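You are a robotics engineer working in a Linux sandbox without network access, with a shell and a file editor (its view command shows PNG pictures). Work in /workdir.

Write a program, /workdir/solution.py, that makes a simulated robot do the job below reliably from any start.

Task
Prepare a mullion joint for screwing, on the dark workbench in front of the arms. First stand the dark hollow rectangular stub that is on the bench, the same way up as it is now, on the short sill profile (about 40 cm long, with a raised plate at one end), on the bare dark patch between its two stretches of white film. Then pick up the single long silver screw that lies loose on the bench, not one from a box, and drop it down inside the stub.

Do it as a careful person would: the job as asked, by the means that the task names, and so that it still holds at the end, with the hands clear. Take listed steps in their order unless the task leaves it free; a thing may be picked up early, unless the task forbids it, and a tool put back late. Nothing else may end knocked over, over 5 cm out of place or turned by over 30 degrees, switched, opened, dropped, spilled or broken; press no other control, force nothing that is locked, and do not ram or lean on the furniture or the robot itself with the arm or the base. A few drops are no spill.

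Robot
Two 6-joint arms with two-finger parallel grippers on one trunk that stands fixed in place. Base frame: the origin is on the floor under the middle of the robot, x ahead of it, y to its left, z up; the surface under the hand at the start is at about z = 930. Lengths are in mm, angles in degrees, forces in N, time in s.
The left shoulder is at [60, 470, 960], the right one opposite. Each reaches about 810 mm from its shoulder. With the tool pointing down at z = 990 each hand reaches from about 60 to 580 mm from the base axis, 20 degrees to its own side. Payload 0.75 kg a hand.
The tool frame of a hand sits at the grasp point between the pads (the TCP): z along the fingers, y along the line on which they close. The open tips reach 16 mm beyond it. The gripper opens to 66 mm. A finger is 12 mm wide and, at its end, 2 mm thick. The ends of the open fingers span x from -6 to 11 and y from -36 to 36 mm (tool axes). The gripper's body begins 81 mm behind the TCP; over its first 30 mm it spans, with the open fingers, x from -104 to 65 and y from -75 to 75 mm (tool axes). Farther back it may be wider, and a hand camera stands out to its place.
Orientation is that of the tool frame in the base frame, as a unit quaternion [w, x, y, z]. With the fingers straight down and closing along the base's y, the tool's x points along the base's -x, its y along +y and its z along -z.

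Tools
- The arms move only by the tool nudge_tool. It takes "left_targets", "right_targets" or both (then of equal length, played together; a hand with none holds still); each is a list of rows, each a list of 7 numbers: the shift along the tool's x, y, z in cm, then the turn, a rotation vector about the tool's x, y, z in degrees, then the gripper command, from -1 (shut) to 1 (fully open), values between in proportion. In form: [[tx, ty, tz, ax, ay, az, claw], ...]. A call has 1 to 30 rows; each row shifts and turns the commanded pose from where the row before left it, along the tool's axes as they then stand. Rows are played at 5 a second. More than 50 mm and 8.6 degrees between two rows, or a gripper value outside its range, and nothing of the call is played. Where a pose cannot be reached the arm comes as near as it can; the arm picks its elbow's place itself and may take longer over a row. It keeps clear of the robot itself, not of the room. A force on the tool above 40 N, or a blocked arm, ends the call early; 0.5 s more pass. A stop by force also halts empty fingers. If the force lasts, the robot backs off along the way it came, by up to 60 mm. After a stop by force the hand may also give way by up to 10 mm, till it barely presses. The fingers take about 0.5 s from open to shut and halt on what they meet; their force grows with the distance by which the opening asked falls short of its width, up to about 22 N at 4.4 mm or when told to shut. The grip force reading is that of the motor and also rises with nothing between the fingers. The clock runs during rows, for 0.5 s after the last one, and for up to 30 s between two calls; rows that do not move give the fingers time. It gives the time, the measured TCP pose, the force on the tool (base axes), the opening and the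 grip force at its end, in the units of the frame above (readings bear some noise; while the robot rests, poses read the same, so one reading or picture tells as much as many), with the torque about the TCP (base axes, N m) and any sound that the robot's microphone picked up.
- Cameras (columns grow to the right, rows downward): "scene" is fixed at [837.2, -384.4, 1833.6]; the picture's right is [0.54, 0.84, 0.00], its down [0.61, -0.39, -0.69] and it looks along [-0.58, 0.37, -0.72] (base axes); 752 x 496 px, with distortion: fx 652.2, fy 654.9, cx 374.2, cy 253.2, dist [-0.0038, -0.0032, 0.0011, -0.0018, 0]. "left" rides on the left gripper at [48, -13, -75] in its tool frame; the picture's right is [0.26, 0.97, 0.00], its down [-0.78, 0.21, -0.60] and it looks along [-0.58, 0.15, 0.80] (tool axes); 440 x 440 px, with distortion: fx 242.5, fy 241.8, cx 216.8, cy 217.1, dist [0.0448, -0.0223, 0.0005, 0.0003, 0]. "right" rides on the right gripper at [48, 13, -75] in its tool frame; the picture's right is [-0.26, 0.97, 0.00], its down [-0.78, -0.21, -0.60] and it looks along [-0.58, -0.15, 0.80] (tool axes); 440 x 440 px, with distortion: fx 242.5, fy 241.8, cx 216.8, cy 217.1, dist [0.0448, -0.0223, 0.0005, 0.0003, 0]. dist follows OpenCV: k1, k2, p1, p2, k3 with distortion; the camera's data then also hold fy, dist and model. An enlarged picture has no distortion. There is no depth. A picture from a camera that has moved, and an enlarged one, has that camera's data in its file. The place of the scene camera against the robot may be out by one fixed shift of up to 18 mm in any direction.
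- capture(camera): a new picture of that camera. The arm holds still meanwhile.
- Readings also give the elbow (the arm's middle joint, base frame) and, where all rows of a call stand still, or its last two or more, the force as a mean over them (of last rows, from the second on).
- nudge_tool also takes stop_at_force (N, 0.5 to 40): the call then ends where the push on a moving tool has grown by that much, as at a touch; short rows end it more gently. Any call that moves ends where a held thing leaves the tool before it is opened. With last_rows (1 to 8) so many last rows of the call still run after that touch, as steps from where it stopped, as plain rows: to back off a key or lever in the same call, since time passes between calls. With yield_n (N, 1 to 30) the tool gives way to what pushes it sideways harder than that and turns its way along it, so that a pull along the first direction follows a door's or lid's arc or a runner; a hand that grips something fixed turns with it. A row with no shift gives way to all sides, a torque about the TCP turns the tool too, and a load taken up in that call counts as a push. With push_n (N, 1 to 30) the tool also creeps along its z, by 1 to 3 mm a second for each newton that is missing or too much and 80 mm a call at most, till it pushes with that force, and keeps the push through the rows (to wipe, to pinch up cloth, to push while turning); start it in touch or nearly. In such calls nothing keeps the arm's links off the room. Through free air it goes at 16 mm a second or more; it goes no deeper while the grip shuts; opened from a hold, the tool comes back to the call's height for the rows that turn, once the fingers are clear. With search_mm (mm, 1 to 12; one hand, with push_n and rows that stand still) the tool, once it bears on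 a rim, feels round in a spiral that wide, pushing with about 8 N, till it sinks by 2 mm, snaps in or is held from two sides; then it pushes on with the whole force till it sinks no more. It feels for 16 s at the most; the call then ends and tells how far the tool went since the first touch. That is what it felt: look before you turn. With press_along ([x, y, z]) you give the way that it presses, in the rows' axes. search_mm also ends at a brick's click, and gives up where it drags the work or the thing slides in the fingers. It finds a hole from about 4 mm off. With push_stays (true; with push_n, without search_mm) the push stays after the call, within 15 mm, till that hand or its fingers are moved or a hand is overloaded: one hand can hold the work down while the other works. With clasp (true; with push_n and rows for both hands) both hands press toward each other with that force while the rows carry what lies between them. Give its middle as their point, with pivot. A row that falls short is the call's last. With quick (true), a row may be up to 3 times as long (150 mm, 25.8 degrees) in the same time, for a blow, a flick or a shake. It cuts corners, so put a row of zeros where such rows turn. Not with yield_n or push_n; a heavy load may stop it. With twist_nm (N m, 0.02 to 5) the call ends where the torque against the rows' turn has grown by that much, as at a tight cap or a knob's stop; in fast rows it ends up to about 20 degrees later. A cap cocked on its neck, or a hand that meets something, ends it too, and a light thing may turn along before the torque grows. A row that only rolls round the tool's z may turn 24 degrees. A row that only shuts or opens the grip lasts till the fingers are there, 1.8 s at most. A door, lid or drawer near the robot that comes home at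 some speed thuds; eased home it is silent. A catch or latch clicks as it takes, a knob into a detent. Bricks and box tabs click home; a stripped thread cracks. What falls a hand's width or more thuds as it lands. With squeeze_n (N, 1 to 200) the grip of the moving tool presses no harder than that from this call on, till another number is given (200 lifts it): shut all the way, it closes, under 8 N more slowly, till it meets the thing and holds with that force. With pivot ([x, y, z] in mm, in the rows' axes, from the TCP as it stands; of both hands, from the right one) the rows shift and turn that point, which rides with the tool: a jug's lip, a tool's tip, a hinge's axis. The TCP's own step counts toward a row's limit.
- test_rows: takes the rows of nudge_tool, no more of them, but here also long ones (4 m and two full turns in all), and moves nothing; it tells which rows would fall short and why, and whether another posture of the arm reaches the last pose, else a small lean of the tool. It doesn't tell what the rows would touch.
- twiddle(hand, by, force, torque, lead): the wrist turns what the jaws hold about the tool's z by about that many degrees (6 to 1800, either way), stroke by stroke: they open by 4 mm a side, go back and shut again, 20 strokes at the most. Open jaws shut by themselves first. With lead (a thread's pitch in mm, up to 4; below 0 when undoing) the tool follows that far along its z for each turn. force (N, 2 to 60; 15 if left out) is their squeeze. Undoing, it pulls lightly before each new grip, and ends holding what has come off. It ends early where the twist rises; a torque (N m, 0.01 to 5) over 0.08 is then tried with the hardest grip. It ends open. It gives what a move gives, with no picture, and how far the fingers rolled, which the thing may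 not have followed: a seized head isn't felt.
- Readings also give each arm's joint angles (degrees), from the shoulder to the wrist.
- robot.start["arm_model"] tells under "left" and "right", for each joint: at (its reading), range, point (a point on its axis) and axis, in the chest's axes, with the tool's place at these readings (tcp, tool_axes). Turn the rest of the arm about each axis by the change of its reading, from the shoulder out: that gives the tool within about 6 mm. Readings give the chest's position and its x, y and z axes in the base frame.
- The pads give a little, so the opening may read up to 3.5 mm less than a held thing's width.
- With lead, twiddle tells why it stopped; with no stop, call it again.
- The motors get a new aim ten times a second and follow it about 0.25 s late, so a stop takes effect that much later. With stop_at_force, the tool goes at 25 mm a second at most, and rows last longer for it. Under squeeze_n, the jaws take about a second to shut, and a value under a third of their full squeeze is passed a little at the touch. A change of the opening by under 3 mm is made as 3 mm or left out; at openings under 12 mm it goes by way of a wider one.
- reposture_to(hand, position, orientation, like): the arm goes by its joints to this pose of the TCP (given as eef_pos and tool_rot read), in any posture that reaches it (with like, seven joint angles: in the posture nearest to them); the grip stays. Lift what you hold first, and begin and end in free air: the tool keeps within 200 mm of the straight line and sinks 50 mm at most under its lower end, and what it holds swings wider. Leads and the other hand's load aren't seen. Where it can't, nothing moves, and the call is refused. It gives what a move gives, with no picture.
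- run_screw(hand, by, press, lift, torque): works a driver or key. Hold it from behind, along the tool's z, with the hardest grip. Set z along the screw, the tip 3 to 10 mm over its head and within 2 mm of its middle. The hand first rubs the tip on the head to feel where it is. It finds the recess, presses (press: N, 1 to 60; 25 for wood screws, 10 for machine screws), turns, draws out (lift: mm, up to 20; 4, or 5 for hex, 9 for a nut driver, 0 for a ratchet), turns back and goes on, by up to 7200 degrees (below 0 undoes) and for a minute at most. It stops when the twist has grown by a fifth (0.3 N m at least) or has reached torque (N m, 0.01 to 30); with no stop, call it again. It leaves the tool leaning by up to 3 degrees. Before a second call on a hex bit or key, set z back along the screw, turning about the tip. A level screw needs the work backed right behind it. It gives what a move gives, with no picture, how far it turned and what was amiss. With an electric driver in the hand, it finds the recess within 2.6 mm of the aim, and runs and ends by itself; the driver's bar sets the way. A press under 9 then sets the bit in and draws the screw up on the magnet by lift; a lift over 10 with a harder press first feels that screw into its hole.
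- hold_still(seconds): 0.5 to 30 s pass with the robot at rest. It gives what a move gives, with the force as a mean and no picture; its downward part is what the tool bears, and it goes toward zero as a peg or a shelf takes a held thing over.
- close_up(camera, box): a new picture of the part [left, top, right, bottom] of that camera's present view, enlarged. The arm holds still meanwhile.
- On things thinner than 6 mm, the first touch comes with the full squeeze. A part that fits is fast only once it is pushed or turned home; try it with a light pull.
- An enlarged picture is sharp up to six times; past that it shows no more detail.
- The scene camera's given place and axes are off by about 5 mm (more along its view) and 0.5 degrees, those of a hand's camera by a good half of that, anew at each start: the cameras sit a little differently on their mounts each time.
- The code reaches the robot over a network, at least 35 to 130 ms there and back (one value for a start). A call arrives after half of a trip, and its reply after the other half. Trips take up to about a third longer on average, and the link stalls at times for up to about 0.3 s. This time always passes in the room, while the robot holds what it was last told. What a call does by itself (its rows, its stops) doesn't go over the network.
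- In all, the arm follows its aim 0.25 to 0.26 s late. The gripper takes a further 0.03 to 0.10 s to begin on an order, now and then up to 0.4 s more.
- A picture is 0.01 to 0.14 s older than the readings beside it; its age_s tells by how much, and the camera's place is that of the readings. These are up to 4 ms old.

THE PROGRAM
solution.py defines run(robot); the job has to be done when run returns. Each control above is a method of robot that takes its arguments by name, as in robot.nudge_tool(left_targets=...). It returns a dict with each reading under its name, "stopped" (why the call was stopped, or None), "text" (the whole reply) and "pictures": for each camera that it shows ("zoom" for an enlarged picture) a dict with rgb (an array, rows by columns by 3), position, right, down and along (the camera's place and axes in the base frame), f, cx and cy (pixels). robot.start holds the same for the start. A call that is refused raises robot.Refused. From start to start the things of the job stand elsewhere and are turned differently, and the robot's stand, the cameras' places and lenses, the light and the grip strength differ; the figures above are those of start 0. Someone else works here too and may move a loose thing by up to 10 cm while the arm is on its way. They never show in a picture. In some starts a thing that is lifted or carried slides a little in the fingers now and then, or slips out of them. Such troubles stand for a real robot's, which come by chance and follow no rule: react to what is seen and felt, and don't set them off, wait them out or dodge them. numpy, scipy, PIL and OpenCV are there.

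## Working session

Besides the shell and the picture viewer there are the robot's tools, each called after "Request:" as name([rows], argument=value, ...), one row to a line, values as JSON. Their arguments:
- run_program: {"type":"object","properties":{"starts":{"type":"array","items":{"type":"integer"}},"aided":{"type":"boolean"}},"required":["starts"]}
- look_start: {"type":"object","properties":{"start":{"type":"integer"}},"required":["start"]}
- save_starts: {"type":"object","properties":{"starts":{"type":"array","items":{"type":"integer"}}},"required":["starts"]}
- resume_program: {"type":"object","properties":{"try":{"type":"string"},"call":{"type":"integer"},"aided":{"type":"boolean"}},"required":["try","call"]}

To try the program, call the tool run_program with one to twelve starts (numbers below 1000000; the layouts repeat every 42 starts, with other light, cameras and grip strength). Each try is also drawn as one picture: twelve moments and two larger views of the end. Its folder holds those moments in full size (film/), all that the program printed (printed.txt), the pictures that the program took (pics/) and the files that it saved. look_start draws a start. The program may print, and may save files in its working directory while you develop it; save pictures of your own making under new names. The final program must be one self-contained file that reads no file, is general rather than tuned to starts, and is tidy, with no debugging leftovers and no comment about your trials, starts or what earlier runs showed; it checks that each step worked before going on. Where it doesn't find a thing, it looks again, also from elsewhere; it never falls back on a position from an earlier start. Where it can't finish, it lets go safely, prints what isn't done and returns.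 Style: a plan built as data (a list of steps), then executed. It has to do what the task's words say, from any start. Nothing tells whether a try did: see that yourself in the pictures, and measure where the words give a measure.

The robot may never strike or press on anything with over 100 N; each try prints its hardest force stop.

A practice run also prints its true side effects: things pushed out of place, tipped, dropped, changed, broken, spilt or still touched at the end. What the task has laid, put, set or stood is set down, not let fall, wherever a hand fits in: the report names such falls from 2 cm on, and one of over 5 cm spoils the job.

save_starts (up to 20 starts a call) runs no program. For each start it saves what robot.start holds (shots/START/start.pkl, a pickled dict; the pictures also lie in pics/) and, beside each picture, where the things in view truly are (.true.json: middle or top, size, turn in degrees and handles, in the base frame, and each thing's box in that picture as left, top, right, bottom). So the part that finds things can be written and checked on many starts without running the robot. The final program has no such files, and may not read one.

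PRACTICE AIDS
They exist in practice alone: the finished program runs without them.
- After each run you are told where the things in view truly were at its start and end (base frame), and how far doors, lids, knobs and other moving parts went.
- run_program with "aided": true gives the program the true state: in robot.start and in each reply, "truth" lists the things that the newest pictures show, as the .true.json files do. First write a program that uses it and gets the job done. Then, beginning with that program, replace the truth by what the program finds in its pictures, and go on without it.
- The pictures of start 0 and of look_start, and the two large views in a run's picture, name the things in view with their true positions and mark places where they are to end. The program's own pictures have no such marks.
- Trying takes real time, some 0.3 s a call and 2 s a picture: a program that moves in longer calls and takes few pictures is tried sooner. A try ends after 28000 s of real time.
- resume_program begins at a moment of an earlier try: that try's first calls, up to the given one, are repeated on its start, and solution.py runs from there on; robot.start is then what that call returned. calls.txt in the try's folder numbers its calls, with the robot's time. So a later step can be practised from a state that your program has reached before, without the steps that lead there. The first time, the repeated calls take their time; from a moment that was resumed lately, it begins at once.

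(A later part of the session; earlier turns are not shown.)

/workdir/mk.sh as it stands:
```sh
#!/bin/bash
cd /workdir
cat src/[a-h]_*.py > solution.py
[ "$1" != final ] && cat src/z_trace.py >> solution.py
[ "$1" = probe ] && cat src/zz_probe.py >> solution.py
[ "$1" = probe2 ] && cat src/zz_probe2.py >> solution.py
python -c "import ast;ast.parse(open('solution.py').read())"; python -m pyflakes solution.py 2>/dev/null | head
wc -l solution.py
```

```bash
cd /workdir && cat src/h_job.py src/z_trace.py src/zz_probe.py; cat s.sh ok.py
```

```text
# ---------------------------------------------------------------- the job

# Millimetres to a row of a fifth of a second.
BRISK, CAREFUL, SLOW = 30, 16, 7
ROOM = 18.0
# The readings of the opening that show a thing to be in the fingers.
GRIPS = {"stub": (STUB_WIDTH - 6, STUB_WIDTH + 4), "fallen stub": (STUB_HEIGHT - 10, STUB_HEIGHT + 4),
         "screw": (0.8, 10.5)}
# The room that a carried thing may take up, in its own frame.
LOADS = {"stub": box_points(np.subtract(STUB_BOX[0], (0, 0, MOST_SLIDE)), STUB_BOX[1], 14),
         "fallen stub": box_points(*FALLEN_BOX, 14), "screw": box_points(*SCREW_BOX, 14)}
LOOKOUTS = [(x, y, BENCH) for x in (400, 550) for y in (150, -100, 380, -330)]


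class Job:
    def __init__(self, robot):
        self.place = Workplace(robot)
        self.arms = self.place.arms.values()
        self.first_views = [View(*entry) for entry in robot.start["pictures"].items()]
        self.surveyed, self.screw_searches = set(), 0
        self.lookouts = LOOKOUTS
        self.carried = None
        self.stub_set_down = self.screw_dropped = False

    # ------------------------------------------------------------ getting about

    def travel(self, arm, goal, within=np.inf):
        """Up, across and down to a pose, as low as leaves room over the sill and the stub."""
        for other in self.arms:
            if other is not arm:
                self.park(other)
        self.go_over(arm, goal, within)

    def go_over(self, arm, goal, within=np.inf):
        start, pace = arm.tool(), CAREFUL if len(arm.load) else BRISK
        for level in max(start[2, 3], goal[2, 3]) + np.arange(0, 150, 8):
            first, second = raised(start, level - start[2, 3]), raised(goal, level - goal[2, 3])
            across = np.array(arm.path(first, second, pace))
            if (self.place.clearance(across, arm.points()).min() > ROOM
                    and arm.linkage.joints(across)[:, 4].min() > 14):
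                break
        arm.move([*arm.path(start, first, CAREFUL), *across, *arm.path(across[-1], goal, CAREFUL)], within)

    def parking_pose(self, arm):
        return pose(arm.linkage.shoulder + (240, 0, 210), DOWN)

    def is_parked(self, arm):
        return length(gap(arm.tool(), self.parking_pose(arm))[:3]) < 70

    def park(self, arm):
        if not self.is_parked(arm):
            self.go_over(arm, self.parking_pose(arm))

    def clear_hands(self):
        for arm in self.arms:
            self.park(arm)

    def hands_are_clear(self):
        return all(map(self.is_parked, self.arms))

    # ------------------------------------------------------------ looking

    def look(self, arm):
        view = self.place.capture(arm.side)
        return view, self.place.study(view)

    def look_at(self, point, arms):
        """The view of a point from the arm that has the best one, or None if none gets there."""
        cost, tool, arm = min(((*viewpoint(arm, point), arm) for arm in arms), key=lambda entry: entry[0])
        if not np.isfinite(cost):
            return None
        self.travel(arm, tool)
        return self.look(arm)[0]

    def survey(self, arm):
        """Lets an arm learn its errors from some views of the stub and the sill."""
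        if arm.side not in self.surveyed:
            self.surveyed.add(arm.side)
            for point in (self.place.where("stub")[:3, 3],
                          *apply(self.place.where("sill"), [(-250, 0, 0), (0, 0, 0)])):
                self.look_at(point, [arm])

    def views_of_bench(self):
        """Views with the areas to search in them, from the cheapest on."""
        yield self.place.capture("scene"), WORK_AREA
        if not self.hands_are_clear():
            self.clear_hands()
            yield self.place.capture("scene"), WORK_AREA
        for point in self.lookouts:
            view = self.look_at(point, self.arms)
            if view:
                yield view, area_round(point, 330)

    def find_sill_and_stub(self):
        place = self.place
        for view, area in self.views_of_bench():
            for name, spot in (("stub", place.spot_stub), ("sill", place.spot_sill)):
                if name not in place.known:
                    spot(view, area)
            if "stub" not in place.known:
                place.spot_fallen_stub(view, area)
            while self.first_views:
                place.study(self.first_views.pop())
            if self.sill_and_stub_are_found():
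                return

    def sill_and_stub_are_found(self):
        return "sill" in self.place.known and bool(self.place.known & {"stub", "fallen stub"})

    def spot_screw(self, view, points, radius):
        found = [entry for point in points for entry in self.place.screws_near(view, point, radius)]
        return self.place.expect_best("screw", found)

    def find_screw(self):
        """Searches the robot's side of the sill; every other search does without the scene camera."""
        points = apply(self.place.near_side(), [(x, 160, 0) for x in range(-240, 241, 120)])
        self.screw_searches += 1
        if self.screw_searches % 2:
            self.clear_hands()
            if self.spot_screw(self.place.capture("scene"), points[::2], 140):
                return
        for point in points:
            view = self.look_at(point, self.arms)
            if view and self.spot_screw(view, [point], 140):
                return

    def screw_is_found(self):
        return self.screw_dropped or "screw" in self.place.known

    def confirm(self, arm, name):
        """Measures a thing anew from where the hand is."""
        view, seen = self.look(arm)
        point = self.place.where(name)[:3, 3]
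        if name == "stub":
            if name in seen or self.place.spot_stub(view, area_round(point, 170)):
                return
        elif name == "fallen stub":
            if self.place.spot_fallen_stub(view, area_round(point, 170)):
                return
        elif self.spot_screw(view, [point], 45) or self.spot_screw(view, [point], 120):
            return
        self.place.known.discard(name)
        raise Setback(f"the {name} is not to be seen where it was")

    # ------------------------------------------------------------ handling

    def check_grip(self, arm, name):
        low, high = GRIPS[name]
        if not low < arm.opening < high:
            raise Setback(f"the {name} is not in the fingers")

    def approach(self, name):
        """Brings a hand before the thing, sees it there, and returns the carry to make."""
        leg = next_leg(self.place, name)
        for _ in range(4):
            self.survey(leg.arm)
            self.travel(leg.arm, backed_off(self.place.where(name) @ leg.hold))
            self.confirm(leg.arm, name)
            leg = next_leg(self.place, name)
            rest = gap(leg.arm.tool(), backed_off(self.place.where(name) @ leg.hold))
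            if length(rest[:3]) < 35 and length(rest[3:]) < 20:
                return leg
        raise Setback(f"the {name} does not stay where it is seen")

    def pick_up(self, name):
        """Takes the thing and lifts it a little; returns the carry with the hold as it came out."""
        leg = self.approach(name)
        arm, start = leg.arm, self.place.where(name)
        tool = start @ leg.hold
        arm.misses += 1
        arm.set_grip(leg.opening)
        arm.move_to(backed_off(tool, 0.75), CAREFUL, within=1.5)
        self.place.known.discard(name)
        if name == "screw":
            arm.move_to(arm.above(tool, 14), SLOW, within=1.5)
            if arm.touch_down(tool) > 9:
                raise Setback("the fingers stopped above the bench")
        else:
            arm.move_to(tool, SLOW, within=2)
        arm.set_grip(0)
        self.check_grip(arm, name)
        hold = inverse(start) @ arm.tool()
        hold = pose(hold[:3, 3] * (1, 0, 1), facing(180 * round(angles_of(hold)[0] / 180), angles_of(hold)[1]))
        arm.load = apply(inverse(hold), LOADS[name])
        self.carried = name, leg._replace(hold=hold, end=inverse(self.place.where("sill")) @ start)
        arm.move_to(arm.above(arm.tool(), 22), SLOW)
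        self.check_grip(arm, name)
        for each in self.arms:
            each.misses = 0
        return leg._replace(hold=hold)

    def let_go(self, arm, opening):
        """Opens the fingers and takes the hand away the way it came in."""
        arm.set_grip(opening)
        arm.load, self.carried = Arm.NO_LOAD, None
        arm.move_to(backed_off(arm.tool()), SLOW)
        arm.set_grip(WIDE_OPEN)

    def carry(self, name, leg):
        """Goes to the carry's end, and feels the way down from where even a thing that has slid hangs free."""
        tool = self.place.where("sill") @ leg.end @ leg.hold
        self.travel(leg.arm, leg.arm.above(tool, MOST_SLIDE + 12), within=2.5)
        self.check_grip(leg.arm, name)
        leg.arm.touch_down(tool)

    def set_down(self, name, leg):
        self.carry(name, leg)
        self.let_go(leg.arm, leg.opening)
        self.place.expect(name, self.place.where("sill") @ leg.end)
        self.confirm(leg.arm, name)

    def right_stub(self):
        """Stands the fallen stub on an edge and draws the fingers out, so that it settles on its foot."""
        leg = self.pick_up("fallen stub")
        self.carry("fallen stub", leg)
        leg.arm.set_grip(WIDE_OPEN)
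        upright = self.place.where("sill") @ leg.end @ inverse(ON_EDGE)
        leg.arm.move_to(pose(PULL_OUT * upright[:3, 1]) @ leg.arm.tool(), CAREFUL)
        self.let_go(leg.arm, WIDE_OPEN)

    def stub_is_right_way_up(self):
        return "stub" in self.place.known

    def move_stub(self):
        if not self.screw_is_found():
            self.find_screw()
        self.stub_set_down = self.screw_dropped = False
        self.set_down("stub", self.pick_up("stub"))
        self.stub_set_down = True

    def stub_is_seated(self):
        """Whether the stub was set down, and last seen upright amid the sill and wholly over the patch."""
        if not (self.stub_set_down and {"sill", "stub"} <= self.place.known):
            return False
        stub = inverse(self.place.where("sill")) @ self.place.where("stub")
        corners = apply(stub, box_points(*STUB_BOX))
        return (np.abs(corners[:, 0]).max() < PATCH[0] and abs(stub[1, 3]) < SEAT_TOLERANCE
                and corners[:, 2].max() < STUB_HEIGHT + SEAT_TOLERANCE)

    def drop_pose(self, arm):
        costs = effort(self.place, arm, self.place.where("stub"), DROPS, arm.load)
        if not np.isfinite(costs.min()):
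            raise Setback("the hand cannot bring the screw into the stub")
        return self.place.where("stub") @ DROPS.poses[costs.argmin()]

    def drop_screw(self, arm):
        self.travel(arm, backed_off(self.drop_pose(arm)))
        self.confirm(arm, "stub")
        if not self.stub_is_seated():
            raise Setback("the stub is no longer on the patch")
        tool = self.drop_pose(arm)
        self.travel(arm, backed_off(tool, 0.7), within=2)
        arm.move_to(tool, SLOW, within=2.5)
        self.check_grip(arm, "screw")
        self.let_go(arm, DROPS.openings[0])
        self.screw_dropped = True
        self.confirm(arm, "stub")

    def move_screw(self):
        leg = self.pick_up("screw")
        if leg.end is None:
            self.drop_screw(leg.arm)
        else:
            self.set_down("screw", leg)

    def screw_is_dropped(self):
        return self.screw_dropped

    def recover(self):
        """Puts back what a hand still holds, and opens and lifts the hands."""
        if self.carried:
            name, leg = self.carried
            self.lookouts = [(*leg.arm.tool()[:2, 3], SILL_TOP), *LOOKOUTS]
            with suppress(Setback):
                self.check_grip(leg.arm, name)
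                self.set_down(name, leg)
        for arm in self.arms:
            if arm.tool()[2, 3] < SILL_TOP + 100 or arm.grip < WIDE_OPEN:
                with suppress(Setback):
                    self.let_go(arm, min(max(arm.opening + 12, arm.grip), WIDE_OPEN))


Step = namedtuple("Step", "goal act is_done tries")

PLAN = [
    Step("find the sill and the stub", Job.find_sill_and_stub, Job.sill_and_stub_are_found, 10),
    Step("have the stub the right way up", Job.right_stub, Job.stub_is_right_way_up, 4),
    Step("stand the stub on the bare patch", Job.move_stub, Job.stub_is_seated, 8),
    Step("find the screw", Job.find_screw, Job.screw_is_found, 6),
    Step("drop the screw into the stub", Job.move_screw, Job.screw_is_dropped, 10),
    Step("take the hands clear", Job.clear_hands, Job.hands_are_clear, 3),
]


def run(robot):
    """Works at the first step that is not done, till all are or one has used up its tries."""
    job, tries = Job(robot), Counter()
    while True:
        left = [step for step in PLAN if not step.is_done(job)]
        if not left or tries[left[0].goal] == left[0].tries:
            break
        step = left[0]
        tries[step.goal] += 1
        try:
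            step.act(job)
        except (Setback, robot.Refused) as trouble:
            print(f"Trying to {step.goal}: {trouble}")
            job.recover()
    if left:
        with suppress(Setback, robot.Refused):
            job.clear_hands()
    for step in PLAN:
        print("Done:" if step.is_done(job) else "NOT DONE:", step.goal)


# ======== development tracing
import pickle, time, traceback
np.set_printoptions(suppress=True,precision=1,linewidth=200)
LOG=[]; IMS=[]; TR=open('trace.txt','w'); STATE={'t':0,'truth':None,'n':0}
def tr(*a): print('%3d %5.1f'%(STATE['n'],STATE['t']),*a,file=TR,flush=True)
class Rec:
    def __init__(s,r): s._r=r; s.start=r.start; s.Refused=r.Refused; LOG.append(('start',{},r.start))
    def __getattr__(s,k):
        f=getattr(s._r,k)
        def g(**kw):
            r=f(**kw); LOG.append((k,kw,r)); STATE['t']=r.get('time_s',STATE['t']); STATE['n']+=1
            if r.get('truth') and k in('capture',): 
                for x in r['truth']:
                    if x['name']=='long screw': STATE['truth']=x
                    if x['name'] in('grey mullion stub','long screw'): tr('      truth',x['name'][-5:],x['centre'],x['yaw'],'tilt',x['tilt'])
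            if r.get('stopped'): tr('STOPPED',r['stopped'])
            return r
        return g
def P(T): return '[%.1f %.1f %.1f | %.1f %.1f %.1f]'%(*T[:3,3],*angles_of(T))
def F(T): return '[%.1f %.1f %.1f y%.1f]'%(*T[:3,3],yaw_of(T))
def draw(view,outline=None,s=None,extra=None,text=''):
    im=np.repeat(np.clip(255*(np.maximum(view.gray,0)/255)**0.7,0,255)[...,None],3,2).astype(np.uint8); im[view.clear<0.5]=im[view.clear<0.5]*np.array([1,.6,.6])
    im=np.ascontiguousarray(im)
    if extra is not None:
        for p in view.project(extra): cv2.circle(im,(int(np.clip(p[0],-999,2999)),int(np.clip(p[1],-999,2999))),1,(0,120,255),-1)
    if s is not None:
        for p,a,b in zip(outline.pixels(view,view.pose@s.relative),s.seen,s.agrees):
            if a: cv2.circle(im,(int(round(p[0])),int(round(p[1]))),1,(0,255,0) if b else (255,0,0),-1)
        text+=' seen %.2f agr %.2f n %d'%(s.seen.mean(),agreement(s),s.agrees.sum())
    cv2.putText(im,'%d %s'%(STATE['n'],text),(5,430),0,.6,(255,255,0),2)
    return im
def hook(cls,name,after=None,before=None):
    f=getattr(cls,name) if cls else globals()[name]
    def g(*a,**k):
        if before: before(*a,**k)
        r=f(*a,**k)
        if after: after(r,*a,**k)
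        return r
    if cls: setattr(cls,name,g)
    else: globals()[name]=g
def _bs(r,self,view,outline,guesses,c,*a):
    if r is None and any(view.sees(apply(g,outline.points)).mean()>0.3 for g in guesses): IMS.append(draw(view,extra=apply(guesses[0],outline.points),text="NONE")); tr("    nosight",view.camera,"rim" if outline is RIM else "film")
    if r is not None:
        IMS.append(draw(view,outline,r)); tr('    sight',view.camera,'rim' if outline is RIM else 'film','seen %.2f agr %.2f n %d'%(r.seen.mean(),agreement(r),r.agrees.sum()))
hook(Workplace,'best_sighting',_bs)
def _rb(self,view,name,s,m): STATE['pre']=gap(s.relative,inverse(self.camera(view))@self.where(name)) if name in self.known else None
def _rec(r,self,view,name,s,m): tr('    record',name,r,'pre',STATE['pre'],'post',gap(s.relative,inverse(self.camera(view))@self.where(name)),F(self.where(name)),self.belief.parts()[view.camera])
hook(Workplace,'record',_rec,_rb)
def _scr(r,view,area,z):
    tr('    screws',view.camera,[('%.2f'%a,F(w)) for a,w in r]); IMS.append(draw(view,extra=np.vstack([np.zeros((0,3))]+[apply(w,[(x,0,0) for x in range(-27,28,9)]) for a,w in r]),text=' '.join('%.2f'%a for a,w in r)))
hook(None,'screws_in',_scr)
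hook(Workplace,'screws_near',lambda r,*a: tr('    near',[('%.2f'%a,F(w)) for a,w in r]))
CROPS=[]
hook(None,'fallen_stubs_in',lambda r,v,a: tr('    fallen',v.camera,[('%.2f'%a,F(w)) for a,w in r]))
def _crop(r,view,area,z):
    for a,w in r:
        if a>0.25:
            x,y=np.meshgrid(np.arange(-45,45,.25),np.arange(-20,20,.25)); px=view.project(apply(w,np.stack([x,y,0*x],-1)))
            CROPS.append((STATE['n'],view.camera,a,w,view.scale(w[:3,3]),STATE['truth'],lookup(view.gray,px),lookup(view.clear,px)>.99,view.pose))
hook(None,'screws_in',_crop)
hook(None,'next_leg',lambda r,p,n: tr('  leg',n,r.arm.side,'cost %.1f'%r.cost,P(r.hold),r.opening,None if r.end is None else F(r.end)))
def _fo(r,self,poses,turn_back=True):
    T=self.tool(); tr('    moved',self.side[0],len(poses),P(T),'err',T[:3,3]-poses[-1][:3,3],'op',self.opening,'F',np.round(LOG[-1][2][self.side+'_ft_force']))
hook(Arm,'follow',_fo)
hook(Arm,'set_grip',lambda r,self,o: tr('    grip',o,'->',self.opening,P(self.tool())))
hook(Arm,'touch_down',lambda r,self,g: tr('  touched at %.1f'%r))
for _n in('survey','find_sill_and_stub','find_screw','pick_up','set_down','right_stub','drop_screw','recover','let_go','confirm'):
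    hook(Job,_n,before=lambda *a,_n=_n,**k: tr(_n.upper(),*[x for x in a if isinstance(x,str)]))
hook(Job,'stub_is_seated',lambda r,self: 'stub' in self.place.known and self.place.where('stub')[2,3]>1000 and tr('  seated',r,F(inverse(self.place.where('sill'))@self.place.where('stub'))))
_run=run
def run(robot):
    t0=time.process_time()
    try: _run(Rec(robot))
    except Exception: tr(traceback.format_exc()); raise
    finally:
        tr('cpu',time.process_time()-t0); pickle.dump(LOG,open('log.pkl','wb')); pickle.dump(CROPS,open('crops.pkl','wb'))
        ims=[cv2.resize(i,(330,330),interpolation=cv2.INTER_AREA) for i in IMS]
        for k in range(0,len(ims),24):
            part=ims[k:k+24]; part+=[0*ims[0]]*(-len(part)%6)
            cv2.imwrite('sights%d.png'%(k//24),np.vstack([np.hstack(part[i:i+6]) for i in range(0,len(part),6)])[...,::-1])


# ======== practice probe: lets the stub go near the sill's edge, once
PR={'done':False}
_sd=Job.set_down
def _set_down(self,name,leg):
    PR.update(job=self,name=name,leg=leg); return _sd(self,name,leg)
Job.set_down=_set_down
_fol=Arm.follow
def _follow(self,poses,turn_back=True):
    if len(self.load) and PR.get('name')=='stub' and not PR['done'] and len(poses)>5:
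        rng=np.random.default_rng(int(self.robot.start['pictures']['scene']['rgb'].sum())); d=rng.uniform(*PROBE_RANGE)
        ns=inverse(PR['job'].place.near_side())
        S=[ns@t@inverse(PR['leg'].hold) for t in poses]
        k=[i for i,s in enumerate(S) if s[1,3]<63+d]
        if k:
            PR['done']=True; k=k[0]
            _fol(self,poses[:k+1],turn_back); self.set_grip(WIDE_OPEN)
            print('PROBE let go at',F(S[k])); raise Setback('probe')
    return _fol(self,poses,turn_back)
Arm.follow=_follow
PROBE_RANGE=(0,60)
PLAN[0]=PLAN[0]._replace(tries=5)
PLAN[3:5]=[]
#!/bin/bash
# short summary of a run's trace
for d in "$@"; do echo "== $d $(python f.py $d | cut -d' ' -f2-) touch: $(grep -o 'touched at .*' $d/trace.txt | cut -d' ' -f3 | tr '\n' ' ') nosight $(grep -c nosight $d/trace.txt)";  grep -E 'STOPPED|RECOVER|Trace|Error' $d/trace.txt | cut -c1-110; done
import sys,pickle,glob,re
import numpy as np
# verdict from the truth in an aided log
for d in sys.argv[1:]:
    L=pickle.load(open(d+'/log.pkl','rb')); T={}
    for k,kw,r in L:
        for t in r.get('truth') or []: T[t['name']]=t
    st,sc,z=T['grey mullion stub'],T['long screw'],T['sill profile top']['top']
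    tr=open(d+'/trace.txt').read()
    print(d[5:],'stub',np.subtract(st['centre'],z).tolist(),'yaw',st['yaw'],'tilt',st['tilt'],'screw',np.subtract(sc['centre'],st['centre']).tolist(),'touch',' '.join(re.findall(r'touched at (\S+)',tr)),'rec',tr.count('RECOVER'),'t',L[-1][2]['time_s'])
```

```bash
cd /workdir && ./mk.sh && for s in 129 133 134; do echo "=== $s"; grep -vE 'moved|sight|record|screws|near' runs/023_start$s/trace.txt | cut -c1-150 | awk '/RECOVER/{f=1} f' | head -50; done
```

```text
1464 solution.py
=== 129
 22  41.0 RECOVER
 22  41.0 LET_GO
 22  41.0     grip 66.0 -> 65.9 [533.6 102.2 1058.3 | -57.1 35.4 0.5]
 23  44.4     grip 66.0 -> 65.9 [519.9 116.6 1131.7 | -57.1 35.4 0.5]
 24  44.4       truth  stub [453.0, 17.0, 958.0] 120.0 tilt 174
 24  44.4       truth screw [490.0, 0.0, 934.0] 25.0 tilt 0
 24  44.4     fallen scene []
 27  57.8       truth  stub [453.0, 17.0, 958.0] 120.0 tilt 174
 27  57.8       truth screw [490.0, 0.0, 934.0] 25.0 tilt 0
 27  57.8 PICK_UP stub
 27  57.8   leg stub left cost 8.1 [0.0 0.0 -22.0 | 180.0 35.0 0.0] 66.0 [-5.0 0.0 50.0 y90.0]
 27  57.8 SURVEY
 29  71.6 CONFIRM stub
 30  71.6       truth  stub [453.0, 17.0, 958.0] 120.0 tilt 174
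 30  71.6       truth screw [490.0, 0.0, 934.0] 25.0 tilt 0
 30  71.6   leg stub left cost 6.8 [0.0 0.0 -22.0 | 180.0 35.0 0.0] 66.0 [-5.0 0.0 50.0 y90.0]
 30  71.6     grip 66.0 -> 65.9 [443.6 33.4 1030.9 | -61.9 34.5 0.1]
 34  80.2     grip 0 -> 53.4 [457.6 19.2 958.2 | -64.9 34.7 7.5]
 35  81.6 SET_DOWN stub
 53 102.2   touched at 0.0
 53 102.2 LET_GO
 54 103.4     grip 66.0 -> 65.9 [604.2 209.7 1003.4 | 0.5 35.3 -0.4]
 55 106.2     grip 66.0 -> 65.9 [584.5 210.9 1080.0 | 1.2 35.2 -1.2]
 55 106.2 CONFIRM stub
 56 106.2       truth  stub [599.0, 209.0, 1000.0] 179.0 tilt 180
 56 106.2       truth screw [489.0, 0.0, 934.0] 25.0 tilt 0
 58 117.8 cpu 12.522975934000002
=== 133
 22  33.9 RECOVER
 22  33.9 LET_GO
 22  33.9     grip 66.0 -> 66.0 [473.7 154.3 1053.1 | -25.1 29.4 0.1]
 23  36.8     grip 66.0 -> 66.0 [460.0 160.7 1128.0 | -24.7 29.3 -0.1]
 24  36.8       truth  stub [455.0, 151.0, 985.0] -27.0 tilt 31
 24  36.8       truth screw [408.0, -62.0, 934.0] -4.0 tilt 0
 24  36.8 PICK_UP stub
 24  36.8   leg stub left cost 10.4 [0.0 0.0 -22.0 | 0.0 30.0 0.0] 66.0 [-5.0 0.0 50.0 y-90.0]
 24  36.8 SURVEY
 25  43.5 CONFIRM stub
 26  43.5       truth  stub [455.0, 151.0, 985.0] -27.0 tilt 31
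 26  43.5       truth screw [408.0, -62.0, 934.0] -4.0 tilt 0
 26  43.5   leg stub left cost 10.2 [0.0 0.0 -22.0 | 0.0 30.0 0.0] 66.0 [-5.0 0.0 50.0 y-90.0]
 26  43.5     grip 66.0 -> 66.0 [421.6 155.7 1051.0 | -38.4 56.6 21.8]
 30  49.6     grip 0 -> 53.1 [451.1 148.6 985.7 | -40.1 56.4 22.3]
 31  51.0 SET_DOWN stub
 48  70.2   touched at -0.0
 48  70.2 LET_GO
 49  71.0     grip 66.0 -> 66.0 [548.9 153.9 1009.1 | 0.2 30.7 -0.5]
 50  74.0     grip 66.0 -> 66.0 [531.8 153.9 1090.6 | 0.5 31.3 -1.0]
 50  74.0 CONFIRM stub
 51  74.0       truth  stub [551.0, 154.0, 1000.0] 0.0 tilt 0
 51  74.0       truth screw [408.0, -62.0, 934.0] -4.0 tilt 0
 53  87.0 cpu 9.194169652
=== 134
 20  32.2 RECOVER
 20  32.2 LET_GO
 20  32.2     grip 66.0 -> 65.9 [477.1 269.5 1054.1 | 4.9 14.6 -0.0]
 21  35.2     grip 66.0 -> 65.9 [468.6 269.5 1132.9 | 5.1 14.1 -0.5]
 22  35.2       truth  stub [453.0, 266.0, 983.0] 0.0 tilt 33
 22  35.2       truth screw [439.0, 89.0, 934.0] 116.0 tilt 0
 22  35.2     fallen scene []
 24  44.1       truth  stub [453.0, 266.0, 983.0] 0.0 tilt 33
 24  44.1       truth screw [439.0, 89.0, 934.0] 116.0 tilt 0
 24  44.1     fallen scene []
 27  56.8       truth  stub [453.0, 266.0, 983.0] 0.0 tilt 33
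 27  56.8       truth screw [439.0, 89.0, 934.0] 116.0 tilt 0
 27  56.8 PICK_UP stub
 27  56.8   leg stub left cost 6.4 [0.0 0.0 -22.0 | 0.0 10.0 0.0] 66.0 [-5.0 0.0 50.0 y-90.0]
 27  56.8 SURVEY
 28  63.7 CONFIRM stub
 29  63.7       truth  stub [453.0, 266.0, 983.0] 0.0 tilt 33
 29  63.7       truth screw [439.0, 89.0, 934.0] 116.0 tilt 0
 29  63.7   leg stub left cost 6.2 [0.0 0.0 -22.0 | 0.0 10.0 0.0] 66.0 [-5.0 0.0 50.0 y-90.0]
 29  63.7     grip 66.0 -> 65.9 [424.1 265.5 1054.1 | 0.4 43.2 -1.1]
 33  69.4     grip 0 -> 53.4 [450.0 264.8 983.7 | -0.1 43.1 -0.5]
 34  70.8 SET_DOWN stub
 51  88.0   touched at -0.2
 51  88.0 LET_GO
 52  89.0     grip 66.0 -> 65.9 [546.9 307.2 1003.2 | 0.3 10.6 -0.2]
 53  92.0     grip 66.0 -> 65.9 [541.8 308.6 1079.9 | 0.1 10.6 -0.2]
 53  92.0 CONFIRM stub
 54  92.0       truth  stub [550.0, 307.0, 1000.0] 0.0 tilt 0
 54  92.0       truth screw [439.0, 89.0, 934.0] 116.0 tilt 0
 56 105.3 cpu 17.161882717
```

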